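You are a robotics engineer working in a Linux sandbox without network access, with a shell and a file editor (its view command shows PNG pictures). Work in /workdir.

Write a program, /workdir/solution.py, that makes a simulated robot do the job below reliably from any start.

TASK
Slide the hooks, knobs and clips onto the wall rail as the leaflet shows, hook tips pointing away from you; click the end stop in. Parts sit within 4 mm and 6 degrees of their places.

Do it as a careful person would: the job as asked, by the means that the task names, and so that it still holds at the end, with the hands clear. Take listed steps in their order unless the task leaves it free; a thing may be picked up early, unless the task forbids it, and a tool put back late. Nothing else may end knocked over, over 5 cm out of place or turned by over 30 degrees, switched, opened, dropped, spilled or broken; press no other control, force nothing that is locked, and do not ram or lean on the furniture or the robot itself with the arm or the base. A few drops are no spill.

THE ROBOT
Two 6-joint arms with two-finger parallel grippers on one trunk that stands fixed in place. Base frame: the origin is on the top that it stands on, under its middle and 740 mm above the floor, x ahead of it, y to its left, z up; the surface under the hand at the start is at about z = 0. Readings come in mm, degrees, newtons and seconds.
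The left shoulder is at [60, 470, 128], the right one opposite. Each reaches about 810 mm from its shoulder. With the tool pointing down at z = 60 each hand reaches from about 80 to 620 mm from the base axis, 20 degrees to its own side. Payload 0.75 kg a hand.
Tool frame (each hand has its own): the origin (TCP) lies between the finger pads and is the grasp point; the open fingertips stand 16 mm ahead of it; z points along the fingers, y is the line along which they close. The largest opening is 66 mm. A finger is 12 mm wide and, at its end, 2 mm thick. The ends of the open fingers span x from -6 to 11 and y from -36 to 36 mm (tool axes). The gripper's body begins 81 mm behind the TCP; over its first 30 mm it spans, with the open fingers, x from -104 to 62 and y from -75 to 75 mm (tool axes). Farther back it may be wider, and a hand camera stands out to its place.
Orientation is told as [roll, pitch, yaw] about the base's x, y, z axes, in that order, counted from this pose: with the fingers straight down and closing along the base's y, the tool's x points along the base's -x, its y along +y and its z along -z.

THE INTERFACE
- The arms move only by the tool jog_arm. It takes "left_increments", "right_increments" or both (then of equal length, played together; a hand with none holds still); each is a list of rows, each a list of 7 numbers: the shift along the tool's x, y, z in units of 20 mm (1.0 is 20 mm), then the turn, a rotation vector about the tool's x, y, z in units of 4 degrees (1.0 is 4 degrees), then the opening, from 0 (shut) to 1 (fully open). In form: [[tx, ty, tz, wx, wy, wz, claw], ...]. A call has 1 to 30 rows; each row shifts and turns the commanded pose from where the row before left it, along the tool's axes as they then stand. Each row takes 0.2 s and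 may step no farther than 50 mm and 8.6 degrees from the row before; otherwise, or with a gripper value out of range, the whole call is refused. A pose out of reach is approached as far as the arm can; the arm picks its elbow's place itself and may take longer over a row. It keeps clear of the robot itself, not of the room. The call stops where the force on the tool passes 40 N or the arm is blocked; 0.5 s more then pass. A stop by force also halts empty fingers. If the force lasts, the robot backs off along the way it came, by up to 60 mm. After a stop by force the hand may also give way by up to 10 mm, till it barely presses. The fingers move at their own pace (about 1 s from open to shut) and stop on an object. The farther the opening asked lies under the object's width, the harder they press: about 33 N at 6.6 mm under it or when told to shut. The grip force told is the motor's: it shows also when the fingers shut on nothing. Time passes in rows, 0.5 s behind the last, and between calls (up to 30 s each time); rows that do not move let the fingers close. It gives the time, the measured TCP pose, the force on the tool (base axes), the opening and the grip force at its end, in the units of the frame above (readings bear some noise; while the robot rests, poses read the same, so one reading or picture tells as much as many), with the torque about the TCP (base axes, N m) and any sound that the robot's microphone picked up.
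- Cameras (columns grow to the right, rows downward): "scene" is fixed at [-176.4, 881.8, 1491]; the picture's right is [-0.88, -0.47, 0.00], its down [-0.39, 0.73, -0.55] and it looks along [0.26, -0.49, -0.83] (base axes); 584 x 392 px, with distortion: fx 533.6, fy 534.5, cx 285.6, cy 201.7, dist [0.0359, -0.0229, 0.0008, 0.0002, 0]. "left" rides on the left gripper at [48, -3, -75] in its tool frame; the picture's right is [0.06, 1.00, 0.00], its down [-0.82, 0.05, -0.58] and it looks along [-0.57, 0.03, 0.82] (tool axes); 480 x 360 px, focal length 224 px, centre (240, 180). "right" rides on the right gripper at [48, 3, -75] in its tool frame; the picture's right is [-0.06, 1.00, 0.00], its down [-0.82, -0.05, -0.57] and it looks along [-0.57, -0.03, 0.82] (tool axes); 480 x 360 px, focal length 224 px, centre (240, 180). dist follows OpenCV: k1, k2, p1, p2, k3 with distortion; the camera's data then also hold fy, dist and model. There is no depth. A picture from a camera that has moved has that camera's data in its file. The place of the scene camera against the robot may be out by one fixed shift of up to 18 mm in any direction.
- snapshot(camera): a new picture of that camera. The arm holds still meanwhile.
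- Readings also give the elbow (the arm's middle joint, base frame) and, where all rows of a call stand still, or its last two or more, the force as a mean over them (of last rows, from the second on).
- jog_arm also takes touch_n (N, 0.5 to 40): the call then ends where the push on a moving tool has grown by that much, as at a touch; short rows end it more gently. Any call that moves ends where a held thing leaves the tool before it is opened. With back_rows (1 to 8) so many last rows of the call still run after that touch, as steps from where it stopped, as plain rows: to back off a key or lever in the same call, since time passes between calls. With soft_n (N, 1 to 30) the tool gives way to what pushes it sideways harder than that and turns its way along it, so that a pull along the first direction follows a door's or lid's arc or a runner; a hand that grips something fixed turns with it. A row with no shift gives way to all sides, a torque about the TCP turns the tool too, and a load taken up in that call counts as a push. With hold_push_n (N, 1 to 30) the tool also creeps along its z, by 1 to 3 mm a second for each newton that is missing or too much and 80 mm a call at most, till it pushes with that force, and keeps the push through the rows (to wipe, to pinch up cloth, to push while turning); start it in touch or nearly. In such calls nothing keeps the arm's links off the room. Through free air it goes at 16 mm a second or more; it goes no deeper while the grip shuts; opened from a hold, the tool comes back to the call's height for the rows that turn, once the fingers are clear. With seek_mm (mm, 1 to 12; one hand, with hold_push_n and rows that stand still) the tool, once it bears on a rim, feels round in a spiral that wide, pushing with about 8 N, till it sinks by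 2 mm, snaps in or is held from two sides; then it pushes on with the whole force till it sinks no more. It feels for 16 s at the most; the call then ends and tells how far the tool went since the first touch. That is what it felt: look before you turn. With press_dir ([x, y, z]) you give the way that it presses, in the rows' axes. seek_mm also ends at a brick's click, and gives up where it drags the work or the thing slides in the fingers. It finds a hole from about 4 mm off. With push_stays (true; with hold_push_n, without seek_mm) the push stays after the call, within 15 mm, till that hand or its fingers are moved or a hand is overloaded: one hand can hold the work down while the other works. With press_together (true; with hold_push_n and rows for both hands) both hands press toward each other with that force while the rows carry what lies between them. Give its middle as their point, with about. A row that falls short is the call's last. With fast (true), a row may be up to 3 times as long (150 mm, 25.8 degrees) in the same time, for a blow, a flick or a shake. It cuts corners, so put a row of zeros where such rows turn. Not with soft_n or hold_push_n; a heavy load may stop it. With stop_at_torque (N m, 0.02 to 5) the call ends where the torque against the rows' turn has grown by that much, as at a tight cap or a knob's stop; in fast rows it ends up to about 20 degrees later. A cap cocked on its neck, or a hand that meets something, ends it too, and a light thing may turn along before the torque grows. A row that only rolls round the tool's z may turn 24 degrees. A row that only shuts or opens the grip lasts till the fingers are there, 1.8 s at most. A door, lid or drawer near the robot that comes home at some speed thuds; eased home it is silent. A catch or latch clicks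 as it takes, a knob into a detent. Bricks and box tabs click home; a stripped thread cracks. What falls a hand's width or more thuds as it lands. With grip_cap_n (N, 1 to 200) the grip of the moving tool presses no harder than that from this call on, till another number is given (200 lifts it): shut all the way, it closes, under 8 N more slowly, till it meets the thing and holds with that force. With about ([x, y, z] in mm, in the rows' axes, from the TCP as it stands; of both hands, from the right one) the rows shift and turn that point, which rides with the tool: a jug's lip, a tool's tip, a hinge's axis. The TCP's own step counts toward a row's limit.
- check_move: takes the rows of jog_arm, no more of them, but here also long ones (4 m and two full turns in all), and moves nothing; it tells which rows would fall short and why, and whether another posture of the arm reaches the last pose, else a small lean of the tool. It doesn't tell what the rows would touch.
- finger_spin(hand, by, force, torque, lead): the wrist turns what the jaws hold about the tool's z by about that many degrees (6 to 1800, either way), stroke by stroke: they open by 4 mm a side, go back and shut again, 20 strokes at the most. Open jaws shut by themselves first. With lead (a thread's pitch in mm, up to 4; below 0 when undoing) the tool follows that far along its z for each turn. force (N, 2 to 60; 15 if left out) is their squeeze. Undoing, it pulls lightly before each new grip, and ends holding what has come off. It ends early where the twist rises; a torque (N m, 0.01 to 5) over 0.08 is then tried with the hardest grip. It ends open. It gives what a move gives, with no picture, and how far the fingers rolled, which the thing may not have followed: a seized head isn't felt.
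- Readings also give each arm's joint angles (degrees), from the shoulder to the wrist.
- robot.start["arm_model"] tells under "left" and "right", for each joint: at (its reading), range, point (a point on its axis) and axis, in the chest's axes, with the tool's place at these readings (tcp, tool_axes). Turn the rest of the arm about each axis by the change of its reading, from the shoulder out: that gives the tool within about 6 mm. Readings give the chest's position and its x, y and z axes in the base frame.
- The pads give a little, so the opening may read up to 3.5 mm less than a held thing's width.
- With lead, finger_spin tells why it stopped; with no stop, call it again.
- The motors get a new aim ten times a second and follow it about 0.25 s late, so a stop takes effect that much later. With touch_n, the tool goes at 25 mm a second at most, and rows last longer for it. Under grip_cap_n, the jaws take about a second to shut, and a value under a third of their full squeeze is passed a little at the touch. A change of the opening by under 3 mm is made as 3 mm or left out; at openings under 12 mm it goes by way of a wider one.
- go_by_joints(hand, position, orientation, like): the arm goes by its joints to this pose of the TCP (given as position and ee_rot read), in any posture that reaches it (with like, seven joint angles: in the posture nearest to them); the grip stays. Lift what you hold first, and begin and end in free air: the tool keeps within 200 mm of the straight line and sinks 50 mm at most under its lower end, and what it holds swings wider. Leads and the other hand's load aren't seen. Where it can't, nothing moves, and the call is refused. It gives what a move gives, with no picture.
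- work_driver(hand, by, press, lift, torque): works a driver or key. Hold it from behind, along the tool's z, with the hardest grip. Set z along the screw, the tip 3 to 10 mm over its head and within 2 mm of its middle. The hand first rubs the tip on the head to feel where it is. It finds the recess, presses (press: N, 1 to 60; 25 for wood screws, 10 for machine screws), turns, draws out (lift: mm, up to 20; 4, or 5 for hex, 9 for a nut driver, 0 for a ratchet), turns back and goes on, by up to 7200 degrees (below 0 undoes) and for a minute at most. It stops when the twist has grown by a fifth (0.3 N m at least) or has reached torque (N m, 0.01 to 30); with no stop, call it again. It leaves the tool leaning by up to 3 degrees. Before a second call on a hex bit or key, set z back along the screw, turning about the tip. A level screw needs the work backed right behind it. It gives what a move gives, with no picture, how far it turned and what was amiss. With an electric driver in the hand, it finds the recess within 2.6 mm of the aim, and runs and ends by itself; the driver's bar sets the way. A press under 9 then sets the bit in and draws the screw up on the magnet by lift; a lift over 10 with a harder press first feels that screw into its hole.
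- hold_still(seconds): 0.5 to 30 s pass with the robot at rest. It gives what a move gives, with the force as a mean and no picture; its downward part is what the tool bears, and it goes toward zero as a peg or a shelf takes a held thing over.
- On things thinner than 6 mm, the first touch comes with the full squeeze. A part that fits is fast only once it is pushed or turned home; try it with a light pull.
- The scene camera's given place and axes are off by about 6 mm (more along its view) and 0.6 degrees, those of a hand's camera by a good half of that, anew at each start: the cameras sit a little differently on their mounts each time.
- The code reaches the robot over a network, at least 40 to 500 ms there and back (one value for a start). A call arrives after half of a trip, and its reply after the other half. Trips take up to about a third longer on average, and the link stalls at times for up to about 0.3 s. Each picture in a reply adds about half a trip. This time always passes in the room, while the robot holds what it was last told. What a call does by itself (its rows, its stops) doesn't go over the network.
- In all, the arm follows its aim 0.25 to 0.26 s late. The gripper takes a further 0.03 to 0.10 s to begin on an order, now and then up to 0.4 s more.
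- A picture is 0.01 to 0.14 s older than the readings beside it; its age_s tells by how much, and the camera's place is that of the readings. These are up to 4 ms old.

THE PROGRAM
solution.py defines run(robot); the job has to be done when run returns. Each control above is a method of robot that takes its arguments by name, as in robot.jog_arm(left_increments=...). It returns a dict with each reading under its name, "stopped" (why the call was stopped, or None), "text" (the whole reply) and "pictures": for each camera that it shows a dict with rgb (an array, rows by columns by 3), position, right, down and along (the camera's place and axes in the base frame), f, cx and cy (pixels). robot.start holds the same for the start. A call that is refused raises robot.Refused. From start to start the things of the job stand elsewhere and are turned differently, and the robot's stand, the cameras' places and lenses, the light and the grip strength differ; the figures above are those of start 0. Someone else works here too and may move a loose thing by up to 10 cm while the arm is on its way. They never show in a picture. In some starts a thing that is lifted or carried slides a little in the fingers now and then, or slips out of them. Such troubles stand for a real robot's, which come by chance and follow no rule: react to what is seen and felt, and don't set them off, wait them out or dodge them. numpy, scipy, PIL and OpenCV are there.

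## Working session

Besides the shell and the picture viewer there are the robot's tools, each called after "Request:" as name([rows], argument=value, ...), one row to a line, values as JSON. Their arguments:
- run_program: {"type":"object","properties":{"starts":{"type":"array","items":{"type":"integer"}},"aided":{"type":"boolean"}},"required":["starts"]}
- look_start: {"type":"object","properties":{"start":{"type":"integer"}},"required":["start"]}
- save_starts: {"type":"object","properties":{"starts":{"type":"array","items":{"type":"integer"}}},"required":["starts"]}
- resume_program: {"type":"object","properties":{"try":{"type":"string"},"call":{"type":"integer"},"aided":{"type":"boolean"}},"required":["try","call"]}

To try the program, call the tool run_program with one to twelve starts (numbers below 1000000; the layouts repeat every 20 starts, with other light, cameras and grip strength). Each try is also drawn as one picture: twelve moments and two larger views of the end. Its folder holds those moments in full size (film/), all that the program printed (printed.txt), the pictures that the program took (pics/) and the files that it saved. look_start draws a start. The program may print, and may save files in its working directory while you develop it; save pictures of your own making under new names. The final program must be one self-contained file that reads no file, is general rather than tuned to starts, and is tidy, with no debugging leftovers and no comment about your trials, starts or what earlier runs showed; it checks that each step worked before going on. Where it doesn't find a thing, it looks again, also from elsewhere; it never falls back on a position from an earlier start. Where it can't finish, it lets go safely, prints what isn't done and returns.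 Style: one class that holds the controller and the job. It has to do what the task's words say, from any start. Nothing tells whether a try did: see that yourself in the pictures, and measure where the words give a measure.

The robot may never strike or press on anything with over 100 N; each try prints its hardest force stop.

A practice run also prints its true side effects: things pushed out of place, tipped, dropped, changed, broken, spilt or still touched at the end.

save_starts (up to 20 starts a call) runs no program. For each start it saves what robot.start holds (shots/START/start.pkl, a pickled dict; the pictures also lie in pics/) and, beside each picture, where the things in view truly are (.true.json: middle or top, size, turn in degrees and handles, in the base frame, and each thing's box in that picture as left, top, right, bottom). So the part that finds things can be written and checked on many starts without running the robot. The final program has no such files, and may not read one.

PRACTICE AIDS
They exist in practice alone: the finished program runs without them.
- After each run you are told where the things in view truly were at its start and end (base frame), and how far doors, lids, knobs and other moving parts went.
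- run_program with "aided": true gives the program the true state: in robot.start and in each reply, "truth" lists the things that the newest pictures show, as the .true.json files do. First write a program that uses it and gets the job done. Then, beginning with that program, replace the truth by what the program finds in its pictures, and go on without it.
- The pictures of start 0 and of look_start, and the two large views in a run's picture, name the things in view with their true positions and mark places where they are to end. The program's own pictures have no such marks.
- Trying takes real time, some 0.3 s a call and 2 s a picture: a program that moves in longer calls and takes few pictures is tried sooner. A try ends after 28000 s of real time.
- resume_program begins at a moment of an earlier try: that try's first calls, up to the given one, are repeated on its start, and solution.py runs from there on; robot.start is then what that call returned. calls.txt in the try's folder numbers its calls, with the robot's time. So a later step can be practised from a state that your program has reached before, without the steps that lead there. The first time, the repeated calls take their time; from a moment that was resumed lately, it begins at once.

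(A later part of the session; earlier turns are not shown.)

```bash
cd /workdir; for s in 15 13 10 18 21; do echo == $s; awk '/SEAT_STOP/{p=1} /PRESS_STOP/{p=0} p' runs/019_start$s/log.txt | grep -v "LOOK\|LAND" | awk '/SEAT_STOP/{print; next} /nudge/{last=$0; next} /move right/{ if ($0 ~ / 1[0-9]\.[0-9]\] err/) next; if (last!="") print last; last=""; m=$0; next} /held/{ if (m!="") {print substr(m,14,100) substr($0,index($0,"rail-rel"),45)}; m=""}' | sed 's/  */ /g; s/lag.*rail-rel/ => /' | cut -c1-150; done; grep -n "LOST" -B2 runs/019_start11/log.txt | cut -c1-220
```

```text
== 15
[ 609 801.4] SEAT_STOP right
 move right [ 0.8 23.3 21.1] err [-0.3 0.3 0.7] [0.3 0.2 0. ] F [-2.5, -3.6, -0.7]  =>  [-0.2 21.6 16.5 -0.3 -0.3 -0.2] tips
[ 618 812.7] nudge [ 1. 23. 6.4] err [1.5 1.7 4.3] [ 0.3 -0.6 -0.4] F [-1.7, -4.8, -1.3]
 move right [ 1. 27.5 6.4] err [ 2.1 -0.2 4.1] [ 0.8 -0.1 0.1] F [-3.2, -5.3, -0.1]  =>  [ 2.4 25.7 5. 0.1 -0.9 -0.1] tips
 move right [ 1. 29.9 6.4] err [ 2.8 -2.7 4.6] [0.8 0.4 0.2] F [-4.4, -8.9, 0.7]  =>  [ 2.8 25.7 5.3 -0.3 -0.9 -0.2] tips
 move right [ 1.1 32.2 6.4] err [ 3.2 -5.4 4.7] [ 0.4 0.7 -0.2] F [-5.0, -12.0, 2.9]  =>  [ 3.1 25.8 5. -0.7 -0.5 0.1] tips
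[ 624 819.1] SEAT_STOP right
 move right [ 1. 22.6 21.5] err [1. 0.8 0.1] [ 0.2 0.2 -0.1] F [3.0, 3.7, 0.9]  =>  [ 0.8 22.6 15.8 -0.4 -0.3 0.1] tips
[ 630 826.4] nudge [ 0.9 22.6 6.3] err [1.7 0.8 3.9] [ 0.6 -0.1 0.3] F [-2.9, -4.3, -1.4]
 move right [ 0.9 27.1 6.3] err [ 0.4 -0.2 3.3] [0.3 0. 0.3] F [-2.5, -4.4, -1.3]  =>  [ 0.8 25.4 4.4 0. -0.5 -0.3] tips
 move right [ 0.9 29.5 6.3] err [ 1.7 -2.6 4.1] [0.2 0.5 0.2] F [-4.5, -9.6, 1.7]  =>  [ 1.7 25.9 4.7 -0.3 -0.3 -0.3] tips
 move right [ 0.8 31.9 6.3] err [ 2.2 -5.1 4.3] [-0.2 0.8 0.2] F [-7.4, -14.3, 4.1]  =>  [ 2.1 25.9 4.8 -0.8 -0. -0.1] tips
[ 636 832.8] SEAT_STOP right
 move right [ 0.9 22.3 21.5] err [ 0.4 -0. 0.1] [0.1 0.5 0.1] F [3.8, 4.4, -0.5]  =>  [-0.2 21.4 16. -0.6 -0.3 -0.2] tips
[ 645 844.4] nudge [ 0.8 22.3 6.5] err [-0.6 1. 2.9] [ 0. 0.1 -0. ] F [-1.5, -3.1, -0.1]
 move right [ 0.8 26.8 6.5] err [0.9 0.4 3.2] [ 0. -0.1 0. ] F [-1.2, -5.3, 4.7]  =>  [ 1.2 25.9 4.2 0.1 -0. -0.1] tips
 move right [ 0.8 29.3 6.5] err [ 1.3 -2.5 3.3] [-0.1 -0. 0.1] F [-5.3, -9.6, 2.6]  =>  [ 1.2 25.9 4.3 -0.1 0.1 -0.1] tips
 move right [ 0.7 31.8 6.5] err [ 1.5 -4.9 3.3] [-0.3 0.4 0.1] F [-7.3, -14.6, 4.6]  =>  [ 1.2 25.9 4.3 -0.4 0.4 -0.2] tips
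[ 651 850.9] SEAT_STOP right
 move right [ 0.8 22.3 21.5] err [-0.1 0.6 -0.7] [-0.3 0.2 0.2] F [2.6, 4.1, -0.5]  =>  [-0.7 21.9 15.3 -0.4 0.3 -0.3] tips
[ 659 861.2] nudge [ 0.6 22.2 6.4] err [0.5 1.2 3.1] [ 0.2 -0.1 0.5] F [-1.8, -2.1, 1.5]
 move right [ 0.5 26.7 6.4] err [-0.2 -1.1 0.5] [-0.1 -0.1 0.1] F [-2.5, -3.5, -0.8]  =>  [-0. 25.3 1.2 0.4 0. -0. ] tips
== 13
[ 617 792.9] SEAT_STOP right
 move right [ 0.6 23.1 20.5] err [-0.4 -1.4 0.9] [0.1 0.1 0.3] F [-2.7, -4.0, -0.2]  =>  [-0.9 19.8 16.9 -0. 0.1 -0.3] tips
[ 623 799.7] nudge [ 0.7 22.8 5.9] err [1.6 2.5 3.8] [-0.1 -0.5 0.5] F [-2.2, -2.3, 0.5]
 move right [ 0.7 27.3 5.8] err [ 1.1 -0.2 3.7] [ 0.3 -0. -0. ] F [-2.4, -2.8, -0.1]  =>  [ 0.7 25.8 4.6 0.1 -0.2 0.1] tips
 move right [ 0.8 29.8 5.8] err [ 0.8 -2.1 3.7] [ 0.3 0.2 -0.1] F [-3.7, -6.9, -0.3]  =>  [ 0.6 25.8 5. -0.3 -0.1 0.1] tips
 move right [ 0.9 32.1 5.8] err [ 1.6 -4.7 3.7] [ 0.2 0.7 -0. ] F [-5.4, -12.2, 3.6]  =>  [ 1.3 25.8 4.6 -0.6 -0. 0.1] tips
[ 629 806.0] SEAT_STOP right
 move right [ 1. 22.5 20.9] err [ 0.1 0.4 -0.2] [ 0. 0.4 -0.1] F [3.8, 5.3, -1.0]  =>  [ 0. 21.5 15.6 -0.7 0.2 0. ] tips
[ 634 811.9] nudge [ 0.9 22.6 5.7] err [0.7 0.9 4. ] [ 0.3 -0.1 -0. ] F [-2.7, -2.9, -0.4]
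 move right [ 0.9 27.1 5.7] err [-0.2 -0.4 4. ] [ 0.3 -0.1 -0.1] F [-2.0, -2.7, -0.4]  =>  [ 0. 25.1 5.2 0.2 -0.4 0. ] tips
 move right [ 0.7 29.5 5.7] err [ 1. -2.1 4.8] [ 0.3 -0. -0. ] F [-3.5, -6.2, 1.3]  =>  [ 0.7 25.9 5.6 0.1 -0.4 0.1] tips
 move right [ 0.8 31.9 5.7] err [ 2.1 -4.9 4.5] [0.2 0.3 0.1] F [-5.2, -11.3, 2.5]  =>  [ 1.8 25.9 5. -0.2 -0.1 -0. ] tips
[ 640 818.1] SEAT_STOP right
 move right [ 0.9 22.2 20.9] err [ 0.7 0. -0.8] [ 0.1 -0.1 0.2] F [3.4, 4.6, -1.0]  =>  [ 0.5 21.1 14.8 -0.2 -0. -0.1] tips
[ 646 825.0] nudge [ 0.9 22.3 5.7] err [0.1 0.7 2.5] [ 0.1 -0. -0.3] F [-2.5, -3.7, 0.5]
 move right [ 0.8 26.8 5.7] err [-0.9 -1.3 2.5] [-0.1 0.1 -0.3] F [-2.3, -3.6, 0.5]  =>  [-1. 24.2 3.6 -0. 0.3 0.2] tips
 move right [ 0.7 29.3 5.7] err [-0.1 -2.1 2. ] [-0.1 0.5 -0.1] F [-4.7, -7.4, 1.5]  =>  [-0.4 26. 2.9 -0.3 -0. 0.2] tips
 move right [ 0.8 31.7 5.7] err [ 0.6 -4.8 1.7] [-0.2 0.8 0. ] F [-5.6, -10.3, 2.5]  =>  [ 0.3 26. 2.4 -0.6 0.2 0.1] tips
== 10
[ 579 738.0] SEAT_STOP right
[ 585 744.8] nudge [ 0.7 22.9 4.7] err [-1.2 0.8 2.9] [-0.1 -0.5 0.4] F [-1.6, -3.4, -0.4]
 move right [ 0.7 27.4 4.7] err [-0.7 -0.6 2.4] [-0.1 -0.2 0. ] F [-2.2, -3.2, 0.7]  =>  [-0.8 25. 3.7 -0.3 0.2 -0. ] tips
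 move right [ 0.7 29.8 4.7] err [ 0.2 -2.6 2.7] [ 0.1 0.3 -0. ] F [-5.6, -9.2, 5.0]  =>  [ 0.4 25.8 3.4 -0.6 -0.3 -0. ] tips
 move right [ 0.9 32.2 4.7] err [ 0.4 -5. 2.8] [0. 0.5 0. ] F [-8.9, -13.4, 4.5]  =>  [ 0.4 25.8 3.3 -0.9 -0. -0. ] tips
[ 591 750.8] SEAT_STOP right
[ 596 756.2] nudge [ 0.9 22.6 4.8] err [1.8 1.1 3.4] [-0. -0.7 0.1] F [-2.2, -3.3, 0.2]
 move right [ 0.9 27.1 4.8] err [ 1. -0.1 3.7] [ 0.5 -0.3 0.1] F [-1.6, -3.4, -0.3]  =>  [ 1.5 25.8 4.6 0.3 -0.6 -0.2] tips
 move right [ 0.4 29.6 4.8] err [ 1.4 -2.7 4.2] [0.5 0.2 0.3] F [-4.4, -8.6, 1.8]  =>  [ 1.6 25.9 4.8 -0.3 -0.7 -0.2] tips
 move right [ 0.2 32.1 4.8] err [ 2.1 -4.9 3.8] [0.4 0.7 0.1] F [-4.0, -13.2, 4.3]  =>  [ 1.7 26. 4.8 -0.8 -0.4 0. ] tips
[ 602 762.4] SEAT_STOP right
[ 609 770.7] nudge [ 0.4 22.6 4.8] err [1.2 0.3 3.1] [ 0.2 -0.2 0.4] F [-4.0, -3.2, 2.8]
 move right [ 0.3 27.1 4.8] err [ 0.7 -0.1 0.7] [ 0.1 0.2 -0.1] F [-2.2, -4.7, -1.7]  =>  [ 0.4 25.8 1.5 -0.3 -0.1 0.1] tips
== 18
[ 611 812.1] SEAT_STOP right
 move right [ 0. 22. 20.9] err [-0.7 0.1 -0.4] [0.2 0.1 0.1] F [-3.2, -3.7, 0.3]  =>  [-0.8 21.8 15.4 -0.1 -0.1 -0.2] tips
[ 616 817.8] nudge [-0. 21.8 6.1] err [-0.5 0.8 2.5] [ 0.1 -0.1 0.1] F [-1.5, 0.0, 12.6]
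 move right [-0. 26.3 6.1] err [ 0.6 -0.2 1.6] [-0. -0.2 0.2] F [-1.9, -2.1, -0.1]  =>  [ 0.4 25.4 2.7 0.3 -0. -0.1] tips
 move right [ 0. 28.7 6.1] err [ 0.8 -3. 2. ] [-0.1 -0. 0. ] F [-3.8, -7.8, 1.6]  =>  [ 0.6 25.9 3. 0.1 0. -0.2] tips
 move right [ 0.1 31.1 6.1] err [ 1.2 -5.1 2.2] [-0.3 0.4 0.2] F [-5.9, -10.6, 3.2]  =>  [ 0.3 26. 2.9 -0.2 0.4 -0.3] tips
[ 622 824.0] SEAT_STOP right
 move right [ 0.5 21.4 21.3] err [-0.4 -2.4 -3.2] [-0.6 0.5 0.2] F [2.3, 3.2, -1.1]  =>  [-0.3 18.9 12.7 -0.7 0.8 -0.2] tips
[ 630 834.3] nudge [ 0.4 21.5 6. ] err [-0. -0.6 2.1] [-0.1 -0. -0.5] F [2.6, 4.7, 1.7]
 move right [ 0.4 26. 6. ] err [ 0.1 -1.2 0.1] [-0.2 0.2 0.1] F [-2.7, -3.5, -0.8]  =>  [-0.2 25.5 1.1 0.4 0.1 -0. ] tips
== 21
[ 564 766.9] SEAT_STOP right
 move right [ 0.4 21.9 20.5] err [ 0.4 -1.4 0.2] [-0.1 0. -0.1] F [-2.0, -3.6, 0.3]  =>  [ 0.3 20. 15.8 0.1 0.1 0.1] tips
[ 574 779.1] nudge [ 0.4 21.8 5.6] err [0.9 0.5 2.8] [-0.3 -0.2 -0. ] F [-3.1, -4.1, -0.5]
 move right [ 0.4 26.3 5.6] err [0.9 0.3 2.4] [ 0. -0.3 -0.1] F [-2.4, -3.3, -0.6]  =>  [ 0.7 25.9 3.2 0.5 0.1 -0. ] tips
 move right [ 0.1 29. 5.6] err [ 1.3 -1.9 2.8] [ 0. 0.5 -0.1] F [-2.3, -4.9, 1.6]  =>  [ 1. 26.4 3.9 -0.5 -0. 0.2] tips
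 move right [ 0.3 31.6 5.6] err [ 1.3 -4.6 2.9] [-0.1 0.6 -0.1] F [-5.9, -13.6, 3.2]  =>  [ 0.9 26.4 3.7 -0.5 0.2 0.2] tips
[ 580 785.3] SEAT_STOP right
 move right [ 0.7 22.1 20.7] err [-0.4 0.2 0.1] [-0.2 0.3 -0.1] F [3.2, 4.4, 0.1]  =>  [-0.7 21.7 16. -0.5 0.3 0.1] tips
[ 586 792.9] nudge [ 0.8 22. 5.6] err [0.9 1.3 2.9] [-0.1 -0.1 -0.1] F [-4.8, -4.5, 2.7]
 move right [ 0.7 26.5 5.6] err [0.3 0.3 0.2] [-0.1 0. -0.1] F [-3.1, -3.1, 1.1]  =>  [ 0.4 26.3 0.8 0.3 0. -0. ] tips
808-[ 516  651.7]     move right [ -85.3 -147.5   81. ] err [-1.   1.8  2. ] [ 0.3 -0.6 -0. ] F [0.4, -0.1, 1.6] lag [-0.   0.3 -0.4 -0.4  0.5  0.1]
809-[ 517  651.7]     LOOK 196 right 0.41s shift [ 0.7  0.6  0.2  0.1  0.2 -0. ] jig 0.66 rail 0.53/53 [1.2 0.7 0.3] J [4.1 3.8 0. ] fing 0.97 | knob 0.95/1.00 [ -85.3 -150.6    0.1] | hook 0.93/0.60 [ -37.7 -114.1    8.
810:[ 517  651.7]          LOST hook [  10.4 -150.2   -0.     0.1    0.     0.1] 0.00/1.00
```

```bash
cd /workdir; ls; wc -l dev/job.py; cat dev/mk.sh
```

```text
dev
m0.png
m1.png
pics
runs
shots
solution.py
start0
z.png
z1.png
1153 dev/job.py
#!/bin/bash
cd /workdir; cat dev/job.py dev/dbg.py "$@" > solution.py; python -c "import ast;ast.parse(open('solution.py').read())"
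```

```bash
cd /workdir; sed -n 1,420p dev/job.py
```

```text
"""Slides the hooks, knobs and clips onto the wall rail and clicks the end stop in.

Lengths are in mm and angles in degrees. Poses are 4 x 4 matrices in the jig's frame: the
origin lies on the board under the rail's open end, y runs along the rail, x away from the robot.
Every hand picture is matched with outline models of the jig, the fingers and the parts. That
places the parts and calibrates the arm, whose own readings are several degrees out.
"""
import re
from copy import copy
from itertools import product
from types import SimpleNamespace

import cv2
import numpy as np
from numpy.linalg import inv, norm
from scipy.linalg import block_diag
from scipy.sparse.csgraph import dijkstra
from scipy.spatial.transform import Rotation

# The product: the leaflet's order from the closed end, and the measures of rail and parts.
ORDER = ("clip", "hook", "knob", "hook", "clip", "hook", "knob", "hook")
WIDTH = {"clip": 30, "hook": 30, "knob": 30, "stop": 40}
LENGTH = {"clip": 44, "hook": 32, "knob": 32, "stop": 48}
PLATE_TOP, HOLE_Y, TRACK_START, TRACK_END = 4.0, 26.0, 51.0, 332.0
BLOCK_START, BLOCK_TOP = 147.8, 7.0                     # the jig's blocks beside the rail
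BOARD_LOW, BOARD_HIGH, BOARD_THICKNESS = np.array([-155, -200]), np.array([155, 540]), 21.0

# The hands.
JOINTS = [0, 1, 3, 4, 5, 6]                             # the readings hold one dummy joint
FRICTION = np.array([.15, 1.05, .5, .14, .3, .18])      # how far each joint trails its aim
FULL_OPENING = 66.0
FINGERTIP = np.array([2.6, 0, 16])                      # between the fingers' ends, in tool axes
TILTS = {"right": (10, 18, 26), "left": (0, -10, -20)}  # leaning the hand lengthens its reach
CONTACT_FORCE, PRESS_LIMIT = 9.0, 32.0                  # newtons
GRIP_HEIGHT, HIGHEST_GRIP = 5.0, 9.0                    # of the fingertips over a part's underside
CARRY_HEIGHT, CLEAR_HEIGHT = 20.0, 76.0

# What the calibration may be out by: the jig's place, the joints, what they leave unexplained, a camera's mount.
JIG_DOUBT = np.array([30, 30, 8, .1, .1, 8])
JIG_CREEP = np.array([.4, .8, 0, 0, 0, .06])
JOINT_DOUBT = np.array([1.5, 1, 1, 3, 2, 5])
WOBBLE_DOUBT = np.array([1.2, 1.2, 1.2, .3, .3, .3])
MOUNT_DOUBT = np.array([2.5, 2.5, 4.5, .25, .25, .25])
NEAR_PLANE = 15.0


def pose(position=(0, 0, 0), turn=(0, 0, 0)):
    """The pose with this position and rotation vector."""
    result = np.eye(4)
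    result[:3, :3] = cv2.Rodrigues(np.radians(np.array(turn, float)))[0]
    result[:3, 3] = position
    return result


def from_step(step):
    return pose(step[:3], step[3:])


def to_step(frame):
    return np.r_[frame[:3, 3], Rotation.from_matrix(frame[:3, :3]).as_rotvec(degrees=True)]


def from_axes(axes, position):
    return pose(position, Rotation.from_matrix(np.array(axes).T).as_rotvec(degrees=True))


def transform(frame, points):
    return np.asarray(points, float) @ frame[:3, :3].T + frame[:3, 3]


def twists(frame):
    """Columns: the twists that unit steps along and about the frame's axes make in its parent."""
    axes = frame[:3, :3]
    return np.block([[axes, np.cross(frame[:3, 3], axes.T).T], [np.zeros((3, 3)), axes]]) \
        * np.r_[1, 1, 1, np.radians([1, 1, 1])]


def heading(frame):
    return np.degrees(np.arctan2(frame[1, 0] - frame[0, 1], frame[0, 0] + frame[1, 1]))


def level(frame, height):
    """The pose set upright at this height."""
    return pose((*frame[:2, 3], height), (0, 0, heading(frame)))


def hand_over(position, tilt=0):
    """Tool pose with the fingertips at this position, closing along x, the camera facing +y."""
    down = from_axes([(0, -1, 0), (-1, 0, 0), (0, 0, -1)], (0, 0, 0))
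    return pose(position, (tilt, 0, 0)) @ down @ pose(-FINGERTIP)


def box(xs, ys, zs):
    return np.array([(x, y, z) for x in xs for y in ys for z in zs], float)


def ring(centre, radius, across=(1, 0, 0), corners=20):
    angles = np.linspace(0, 2 * np.pi, corners, endpoint=False)[:, None]
    return centre + radius * (np.cos(angles) * across + np.sin(angles) * (0, 1, 0))


def chain(sections):
    return [np.vstack(pair) for pair in zip(sections, sections[1:])]


def slider_solids(kind):
    """A part as a union of convex solids; its origin is the middle of its underside."""
    ends = (-LENGTH[kind] / 2, LENGTH[kind] / 2)
    solids = [np.vstack([box((-15, 15), ends, (9, 11)), box((-13, 13), ends, (13,))]),
              box((-15, -4.8), ends, (0, 10)), box((4.8, 15), ends, (0, 10))]
    if kind == "knob":
        rings = [ring((0, 0, z), r) for z, r in ((13, 6.8), (33.7, 5.5), (37.3, 13), (41.4, 13), (42.7, 11.7))]
        return solids + [np.vstack(rings[:2]), np.vstack(rings[1:])]
    if kind == "hook":
        bends = np.radians(np.linspace(0, 104, 6))
        spine = [(5 - 12 * np.cos(a), 0, 36.3 + 12 * np.sin(a)) for a in bends]
        return solids + chain([ring(centre, 3.9, (np.cos(a), 0, -np.sin(a)), 12) for centre, a
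                               in zip([(-7, 0, 13), *spine, (19.2, 0, 45)], [0, *bends, bends[-1]])])
    bends = np.radians(np.linspace(-90, 56, 6))
    jaw = [[(r * np.cos(a), 30.6 + r * np.sin(a)) for r in (14.65, 17.15)] for a in bends[:-1]]
    jaw += [[(7.7, 43.8), (10.2, 43.8)], [(12.6, 54.2), (14.6, 52.8)]]
    jaw = chain([np.array([(x, y, z) for x in (-9.8, 9.8) for y, z in section]) for section in jaw])
    return solids + jaw + [solid * (1, -1, 1) for solid in jaw]


def finger_section(opening, up, count=2):
    """Points round a finger this far behind its end, in tool axes."""
    return box(np.linspace(-2.35 - .356 * up, 7.5 + .208 * up, count),
               (opening / 2 + .1 + .098 * up, opening / 2 + 1.9 + .425 * up), (16 - up,))


def both_fingers(points):
    return [points, points * (1, -1, 1)]


def finger_solids(opening, length):
    """The fingers' last stretch as two wedges."""
    return both_fingers(np.vstack([finger_section(opening, up) for up in (0, length)]))


def gripped_size(kind, grip):
    """The part's size along the line in which the fingers close."""
    return WIDTH[kind] if abs(grip[0, 1]) > .7 else LENGTH[kind]


def opening_for(kind, grip):
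    return min(gripped_size(kind, grip) + 26, FULL_OPENING)


# Each kind's outlines, its body first: solids, the colour inside, the colours outside (none: any other).
OUTLINES = {
    "hook": [(slider_solids("hook"), "red", ())],
    "knob": [(slider_solids("knob"), "yellow", ())],
    "clip": [(slider_solids("clip"), "blue", ())],
    "stop": [([np.vstack([box((-19.6, 19.6), (-22.4, 22.4), (17.4,)), box((-18.4, 18.4), (-23.6, 23.6), (17.4,)),
                          box((-18.4, 18.4), (-22.4, 22.4), (18.5,))])], "charcoal", ())],
    "rail": [([box((-17, 17), (0, 340), (0, 4.2)), box((-17, 17), (332.6, 340), (0, 18.8)),
               np.vstack([box((-10, 10), (61, 335), (9, 13)), box((-7, 7), (TRACK_START,), (10.5, 11.5))])],
              "white", ("wood", "brown")),
             ([ring((0, HOLE_Y, 4.2), 4)], "not white", ())],
    "jig": [([box((-11.9, 11.9), (-12, -1), (0, BLOCK_TOP)), box((-27, 27), (341, 354), (0, 11.5))]
             + [box(xs, ys, (0, BLOCK_TOP)) for xs in ((-29, -18), (18, 29))
                for ys in ((BLOCK_START, 191.3), (273.1, 316.8))],
             "brown", ("wood",)),
            ([box(*zip(BOARD_LOW, BOARD_HIGH), (-BOARD_THICKNESS, 0))], "wood", ("green", "white"))],
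}


def classify(rgb):
    """Masks of the colours, judged against the board's wood so that light and cast drop out."""
    smooth = cv2.GaussianBlur(rgb, (0, 0), .7) + 3
    logs = np.log(np.dstack([smooth[..., 1:] / smooth[..., :2], smooth.sum(2)]))
    woody = (logs[..., 0] > -.5) & (logs[..., 0] < -.03) & (logs[..., 1] > -.8) & (logs[..., 1] < -.16) \
        & (smooth[..., 0] > 60)
    wood = np.median(logs[woody], 0) if woody.sum() > 3000 else (-.22, -.38, 6.1)
    u, v, light = np.moveaxis(logs - wood, 2, 0)
    grey = (u > .05) & (u < .33) & (v > .2) & (v < .53)
    red, white = (u - v < -.38) & (u < -.1), grey & (light > -.7)
    yellow = (v < -.2) & (u - v > .25) & ((light > -1.3) | (v < -.5))
    masks = {"red": red, "yellow": yellow, "blue": (v > .53) & (u > .1), "white": white, "not white": ~white,
             "charcoal": grey & (light < -.5), "dim": light < -.7, "brown": (u < -.08) & ~red & ~yellow,
             "wood": (u > -.08) & (u < .25) & (abs(v) < .15) & (light > -1),
             "green": (u > .25) & (v < .35) & (light > -1.2)}
    return {name: mask.astype(np.float32) for name, mask in masks.items()}


def project(view, points):
    return view.focal * points[:, :2] / points[:, 2:] + view.centre


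def silhouettes(view, solids, to_camera):
    """The convex polygon that each solid makes in the picture."""
    polygons = []
    for solid in solids:
        points = transform(to_camera, solid)
        ahead = points[:, 2] > NEAR_PLANE
        if not ahead.any():
            continue
        if not ahead.all():
            a, b = points[ahead][:, None], points[~ahead][None]
            cuts = a + (b - a) * (a[..., 2:] - NEAR_PLANE) / (a[..., 2:] - b[..., 2:])
            points = np.vstack([points[ahead], cuts.reshape(-1, 3)])
        pixels = project(view, points)
        hull = cv2.convexHull(pixels.astype(np.float32), returnPoints=False)[:, 0]
        after = np.r_[hull[1:], hull[0]]
        sides = pixels[after] - pixels[hull]
        lengths = norm(sides, axis=1) + 1e-9
        polygons.append(SimpleNamespace(pixels=pixels[hull], starts=points[hull], ends=points[after],
                                        lengths=lengths, normals=sides[:, ::-1] * (1, -1) / lengths[:, None]))
    return polygons


def outline(view, polygons, spacing=3.5):
    """Points (camera frame) along the rim of the polygons' union, and the outward normals there."""
    points, normals = [np.zeros((0, 3))], [np.zeros((0, 2))]
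    for polygon in polygons:
        corners = np.r_[0, np.cumsum(polygon.lengths)]
        marks = np.arange(spacing / 2, corners[-1], spacing)
        side = np.searchsorted(corners, marks, "right") - 1
        share = ((marks - corners[side]) / polygon.lengths[side])[:, None]
        a, b = polygon.starts[side], polygon.ends[side]
        points.append(a + (b - a) * share * a[:, 2:] / (share * a[:, 2:] + (1 - share) * b[:, 2:]))
        normals.append(polygon.normals[side])
    points, normals = np.vstack(points), np.vstack(normals)
    pixels, rim = project(view, points), points[:, 2] > NEAR_PLANE + 1
    for polygon in polygons:
        offsets = (polygon.pixels * polygon.normals).sum(1)
        for out, gap in ((.7, .4), (2.5, 1)):
            rim &= ((pixels + out * normals) @ polygon.normals.T - offsets).max(1) > gap
    return points[rim], normals[rim]


def find_edges(view, inside, outside, pixels, normals, span):
    """How far along each normal the colour change lies, and whether there is one within the span."""
    def sample(image, offsets):
        at = (pixels[:, None] + offsets[..., None] * normals[:, None]).astype(np.float32)
        return cv2.remap(image, at[..., 0], at[..., 1], cv2.INTER_LINEAR, borderMode=cv2.BORDER_REPLICATE)

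    steps = np.arange(-span - 2.5, span + 2.6, .5)
    inner = sample(view.masks[inside], steps[None])
    outer = sum(sample(view.masks[name], steps[None]) for name in outside) if outside else 1 - inner
    middle = np.arange(5, len(steps) - 5)
    score = np.minimum(sum(inner[:, middle - k] for k in range(1, 6)), sum(outer[:, middle + k] for k in range(1, 6)))
    best = np.argmax(score - np.abs(steps[middle]) / (span + 1), 1)
    offsets = steps[middle[best]]
    for _ in range(3):
        colours = sample(view.rgb, offsets[:, None] + np.arange(-2.5, 2.6, .5))
        colours = colours - colours[:, -2:].mean(1, keepdims=True)
        jump = colours[:, :2].mean(1)
        contrast = (jump ** 2).sum(1)
        offsets = offsets - 2.75 + .5 * np.clip(
            np.einsum("nkc,nc->nk", colours, jump) / (contrast[:, None] + 1e-6), 0, 1).sum(1)
    return offsets, (score[np.arange(len(best)), best] > 3) & (contrast > 150)


def forward(arm, joints):
    """The tool's pose in the base frame as the arm reads it, and each joint's twist."""
    frame, columns = np.eye(4), []
    for axis, point, angle in zip(arm.axes, arm.points, joints - arm.zero):
        (a, b, c), (x, y, z) = frame[:3, :3] @ axis, transform(frame, point)
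        columns.append((y * c - z * b, z * a - x * c, x * b - y * a, a, b, c))
        turn = pose(turn=axis * angle)
        turn[:3, 3] = point - turn[:3, :3] @ point
        frame = frame @ turn
    return frame @ arm.tool, np.radians(columns).T


def inverse(arm, goal, joints):
    """The joint angles, sought from these, that bring the tool to the goal, and what is left over."""
    weights = np.array([1, 1, 1, 3, 3, 3.])
    for _ in range(50):
        frame, columns = forward(arm, joints)
        error = weights * to_step(inv(frame) @ goal)
        if norm(error) < .01:
            break
        slopes = weights[:, None] * np.linalg.solve(twists(frame), columns)
        change = np.linalg.solve(slopes.T @ slopes + .01 * np.eye(6), slopes.T @ error)
        joints = np.clip(joints + change * min(1, 20 / np.abs(change).max()), *arm.limits.T)
    return joints, norm(error)


def new_thing(kind, frame, doubt, holder=None):
    """Something that is tracked in the pictures; a held thing's pose is in its holder's tool axes."""
    return SimpleNamespace(kind=kind, pose=frame, spread=np.diag(np.square(doubt, dtype=float)), holder=holder,
                           outlines=OUTLINES.get(kind), threaded=False, regrips=0,
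                           depth=np.inf, shown=0., tried=0, match=0.)


class RailJob:
    """The controller of both arms and the job that they do."""

    def __init__(self, robot):
        self.robot = robot
        self.reading = robot.start
        self.left, self.right = self.new_arm("left", 6), self.new_arm("right", 24)
        self.first_jig = pose((0, 0, BOARD_THICKNESS))
        self.state = np.zeros(42)
        self.spread = np.diag(np.r_[JIG_DOUBT, np.tile(np.r_[JOINT_DOUBT, WOBBLE_DOUBT, MOUNT_DOUBT], 2)] ** 2)
        self.jig = new_thing("jig", np.eye(4), np.full(6, .001))
        self.rail = new_thing("rail", np.eye(4), (.5, .5, .01, .01, .01, .1))
        self.parts = []
        self.mounted = []
        self.expected_count = len(ORDER) + 1
        self.heard_click = False
        self.jig_found = False

    def new_arm(self, name, column):
        start = self.robot.start
        model = start["arm_model"][name]
        chest = from_axes(start["chest axes"], start["chest position"])
        axes = np.array(model["axis"])[JOINTS] @ chest[:3, :3].T
        arm = SimpleNamespace(
            name=name, zero=np.array(model["at"])[JOINTS], limits=np.array(model["range"])[JOINTS],
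            axes=axes / norm(axes, axis=1)[:, None], points=transform(chest, model["point"])[JOINTS],
            tool=chest @ from_axes(model["tool_axes"], model["tcp"]),
            joints=np.array(start[name + "_joint angles"])[JOINTS],
            offsets=slice(column, column + 6), wobble=slice(column + 6, column + 12),
            mount=slice(column + 12, column + 18), command=self.read_pose(name),
            friction=FRICTION, lag=np.zeros(6), usual_lag=np.zeros(6), way=np.zeros(6),
            opening=FULL_OPENING, camera=None, held=None, grip=None, aloft=False, strained=0)
        arm.joints = arm.last_seen = arm.aim = inverse(arm, arm.command, arm.joints)[0]
        return arm

    def read_pose(self, name):
        turn = Rotation.from_euler("xyz", self.reading[name + "_ee_rot"], degrees=True)
        return pose(self.reading[name + "_position"], turn.as_rotvec(degrees=True)) @ np.diag([-1, 1, -1, 1])

    # ---- The calibrated model -------------------------------------------------------------------

    def jig_in_base(self):
        return self.first_jig @ from_step(self.state[:6])

    def hand(self, arm):
        """Where the tool truly is."""
        return inv(self.jig_in_base()) @ forward(arm, arm.joints + self.state[arm.offsets])[0] \
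            @ from_step(self.state[arm.wobble])

    def camera_mount(self, arm):
        return arm.camera @ from_step(self.state[arm.mount])

    def place_of(self, thing):
        return self.hand(thing.holder) @ thing.pose if thing.holder else thing.pose

    def on_rail(self, thing):
        """The thing's shift and turn in the rail's axes."""
        return to_step(inv(self.rail.pose) @ self.place_of(thing))

    def posture(self, arm, goal):
        """The joint readings at which the tool is truly at the goal; None if that is out of reach."""
        goal = self.jig_in_base() @ goal @ inv(from_step(self.state[arm.wobble]))
        for roll in (arm.joints[5], 0):
            joints, error = inverse(arm, goal, np.r_[arm.joints[:5], roll])
            joints = joints - self.state[arm.offsets]
            if error < .1 and joints[2] > 22 and (abs(joints - arm.limits.T) > 4).all():
                return joints
        return None

    # ---- Seeing ---------------------------------------------------------------------------------

    def take_picture(self, arm):
        """A new view; what the calibration knew about the last posture fades with the distance from it."""
        if arm.camera is None:
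            self.reading = self.robot.hold_still(seconds=2)
        picture = self.robot.snapshot(camera=arm.name)["pictures"][arm.name]
        camera = from_axes([picture[k] for k in ("right", "down", "along")], picture["position"])
        if arm.camera is None:
            arm.camera = inv(self.read_pose(arm.name)) @ camera
        arm.joints = inverse(arm, camera @ inv(arm.camera), arm.joints)[0]
        keep = np.ones(len(self.state))
        keep[arm.wobble] = kept = 0 if arm.strained else .9 * np.exp(-norm(arm.joints - arm.last_seen) / 40)
        self.state, self.spread = self.state * keep, self.spread * keep * keep[:, None]
        self.spread[arm.wobble, arm.wobble] += np.diag(WOBBLE_DOUBT ** 2 * (4 if arm.strained else 1 - kept ** 2))
        self.spread[:6, :6] += np.diag(JIG_CREEP ** 2) * (1 if arm.strained else .02)
        arm.last_seen, arm.strained = arm.joints, max(arm.strained - 1, 0)
        rgb = picture["rgb"].astype(np.float32)
        fingers = new_thing("fingers", np.eye(4), np.full(6, .001), arm)
        fingers.outlines = [(finger_solids(self.reading[arm.name + "_opening"], 60), "dim", ())]
        return SimpleNamespace(arm=arm, rgb=rgb, masks=classify(rgb), fingers=fingers, focal=picture["f"],
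                               centre=np.array([picture["cx"], picture["cy"]]) - .5)

    def to_camera(self, view, thing):
        return inv(self.hand(view.arm) @ self.camera_mount(view.arm)) @ self.place_of(thing)

    def draw_cover(self, view, parts):
        """Notes for each pixel how far away the nearest finger or part is."""
        opening = self.reading[view.arm.name + "_opening"]
        root = box((-30, 26), (opening / 2 + 8, opening / 2 + 50), (-60, -36))
        view.fingers.depth = 2
        layers = [(view.fingers, finger_solids(opening, 75) + both_fingers(root))]
        for part in parts:
            between_fingers = part.holder is view.arm and part.kind != "stop"
            part.depth = 1 if between_fingers else norm(transform(self.to_camera(view, part), (0, 0, 15)))
            layers.append((part, part.outlines[0][0]))
        cover = np.full(view.rgb.shape[:2], np.inf, np.float32)
        for thing, solids in sorted(layers, key=lambda layer: -layer[0].depth):
            for polygon in silhouettes(view, solids, self.to_camera(view, thing)):
                cv2.fillConvexPoly(cover, np.round(polygon.pixels).astype(np.int32), float(thing.depth))
        view.cover = cv2.erode(cover, np.ones((7, 7), np.uint8))

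    def visible_outline(self, view, thing):
        """For each of the thing's outlines, the points that nothing hides, their normals and colours."""
        to_camera, pieces, total = self.to_camera(view, thing), [], 0
        size = np.array(view.cover.shape[::-1])
        for solids, inside, outside in thing.outlines:
            points, normals = outline(view, silhouettes(view, solids, to_camera), 8 if inside == "wood" else 3.5)
            pixels = np.round(project(view, points)).astype(int)
            shown = ((pixels > 3) & (pixels < size - 4)).all(1)
            shown[shown] = view.cover[pixels[shown, 1], pixels[shown, 0]] >= thing.depth - .5
            _, y, z = transform(inv(to_camera), points).T
            trusted = np.full(len(points), True)
            if thing is view.fingers:
                trusted = z > -16
            elif thing.threaded:
                trusted = (z > 12) | (y > 1 - LENGTH[thing.kind] / 2)   # the near face mirrors the rail
            shown &= trusted
            total += trusted.sum()
            if shown.any():
                pieces.append((points[shown], normals[shown], inside, outside))
        thing.shown = sum(len(piece[0]) for piece in pieces) / max(total, 1)
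        return pieces
```

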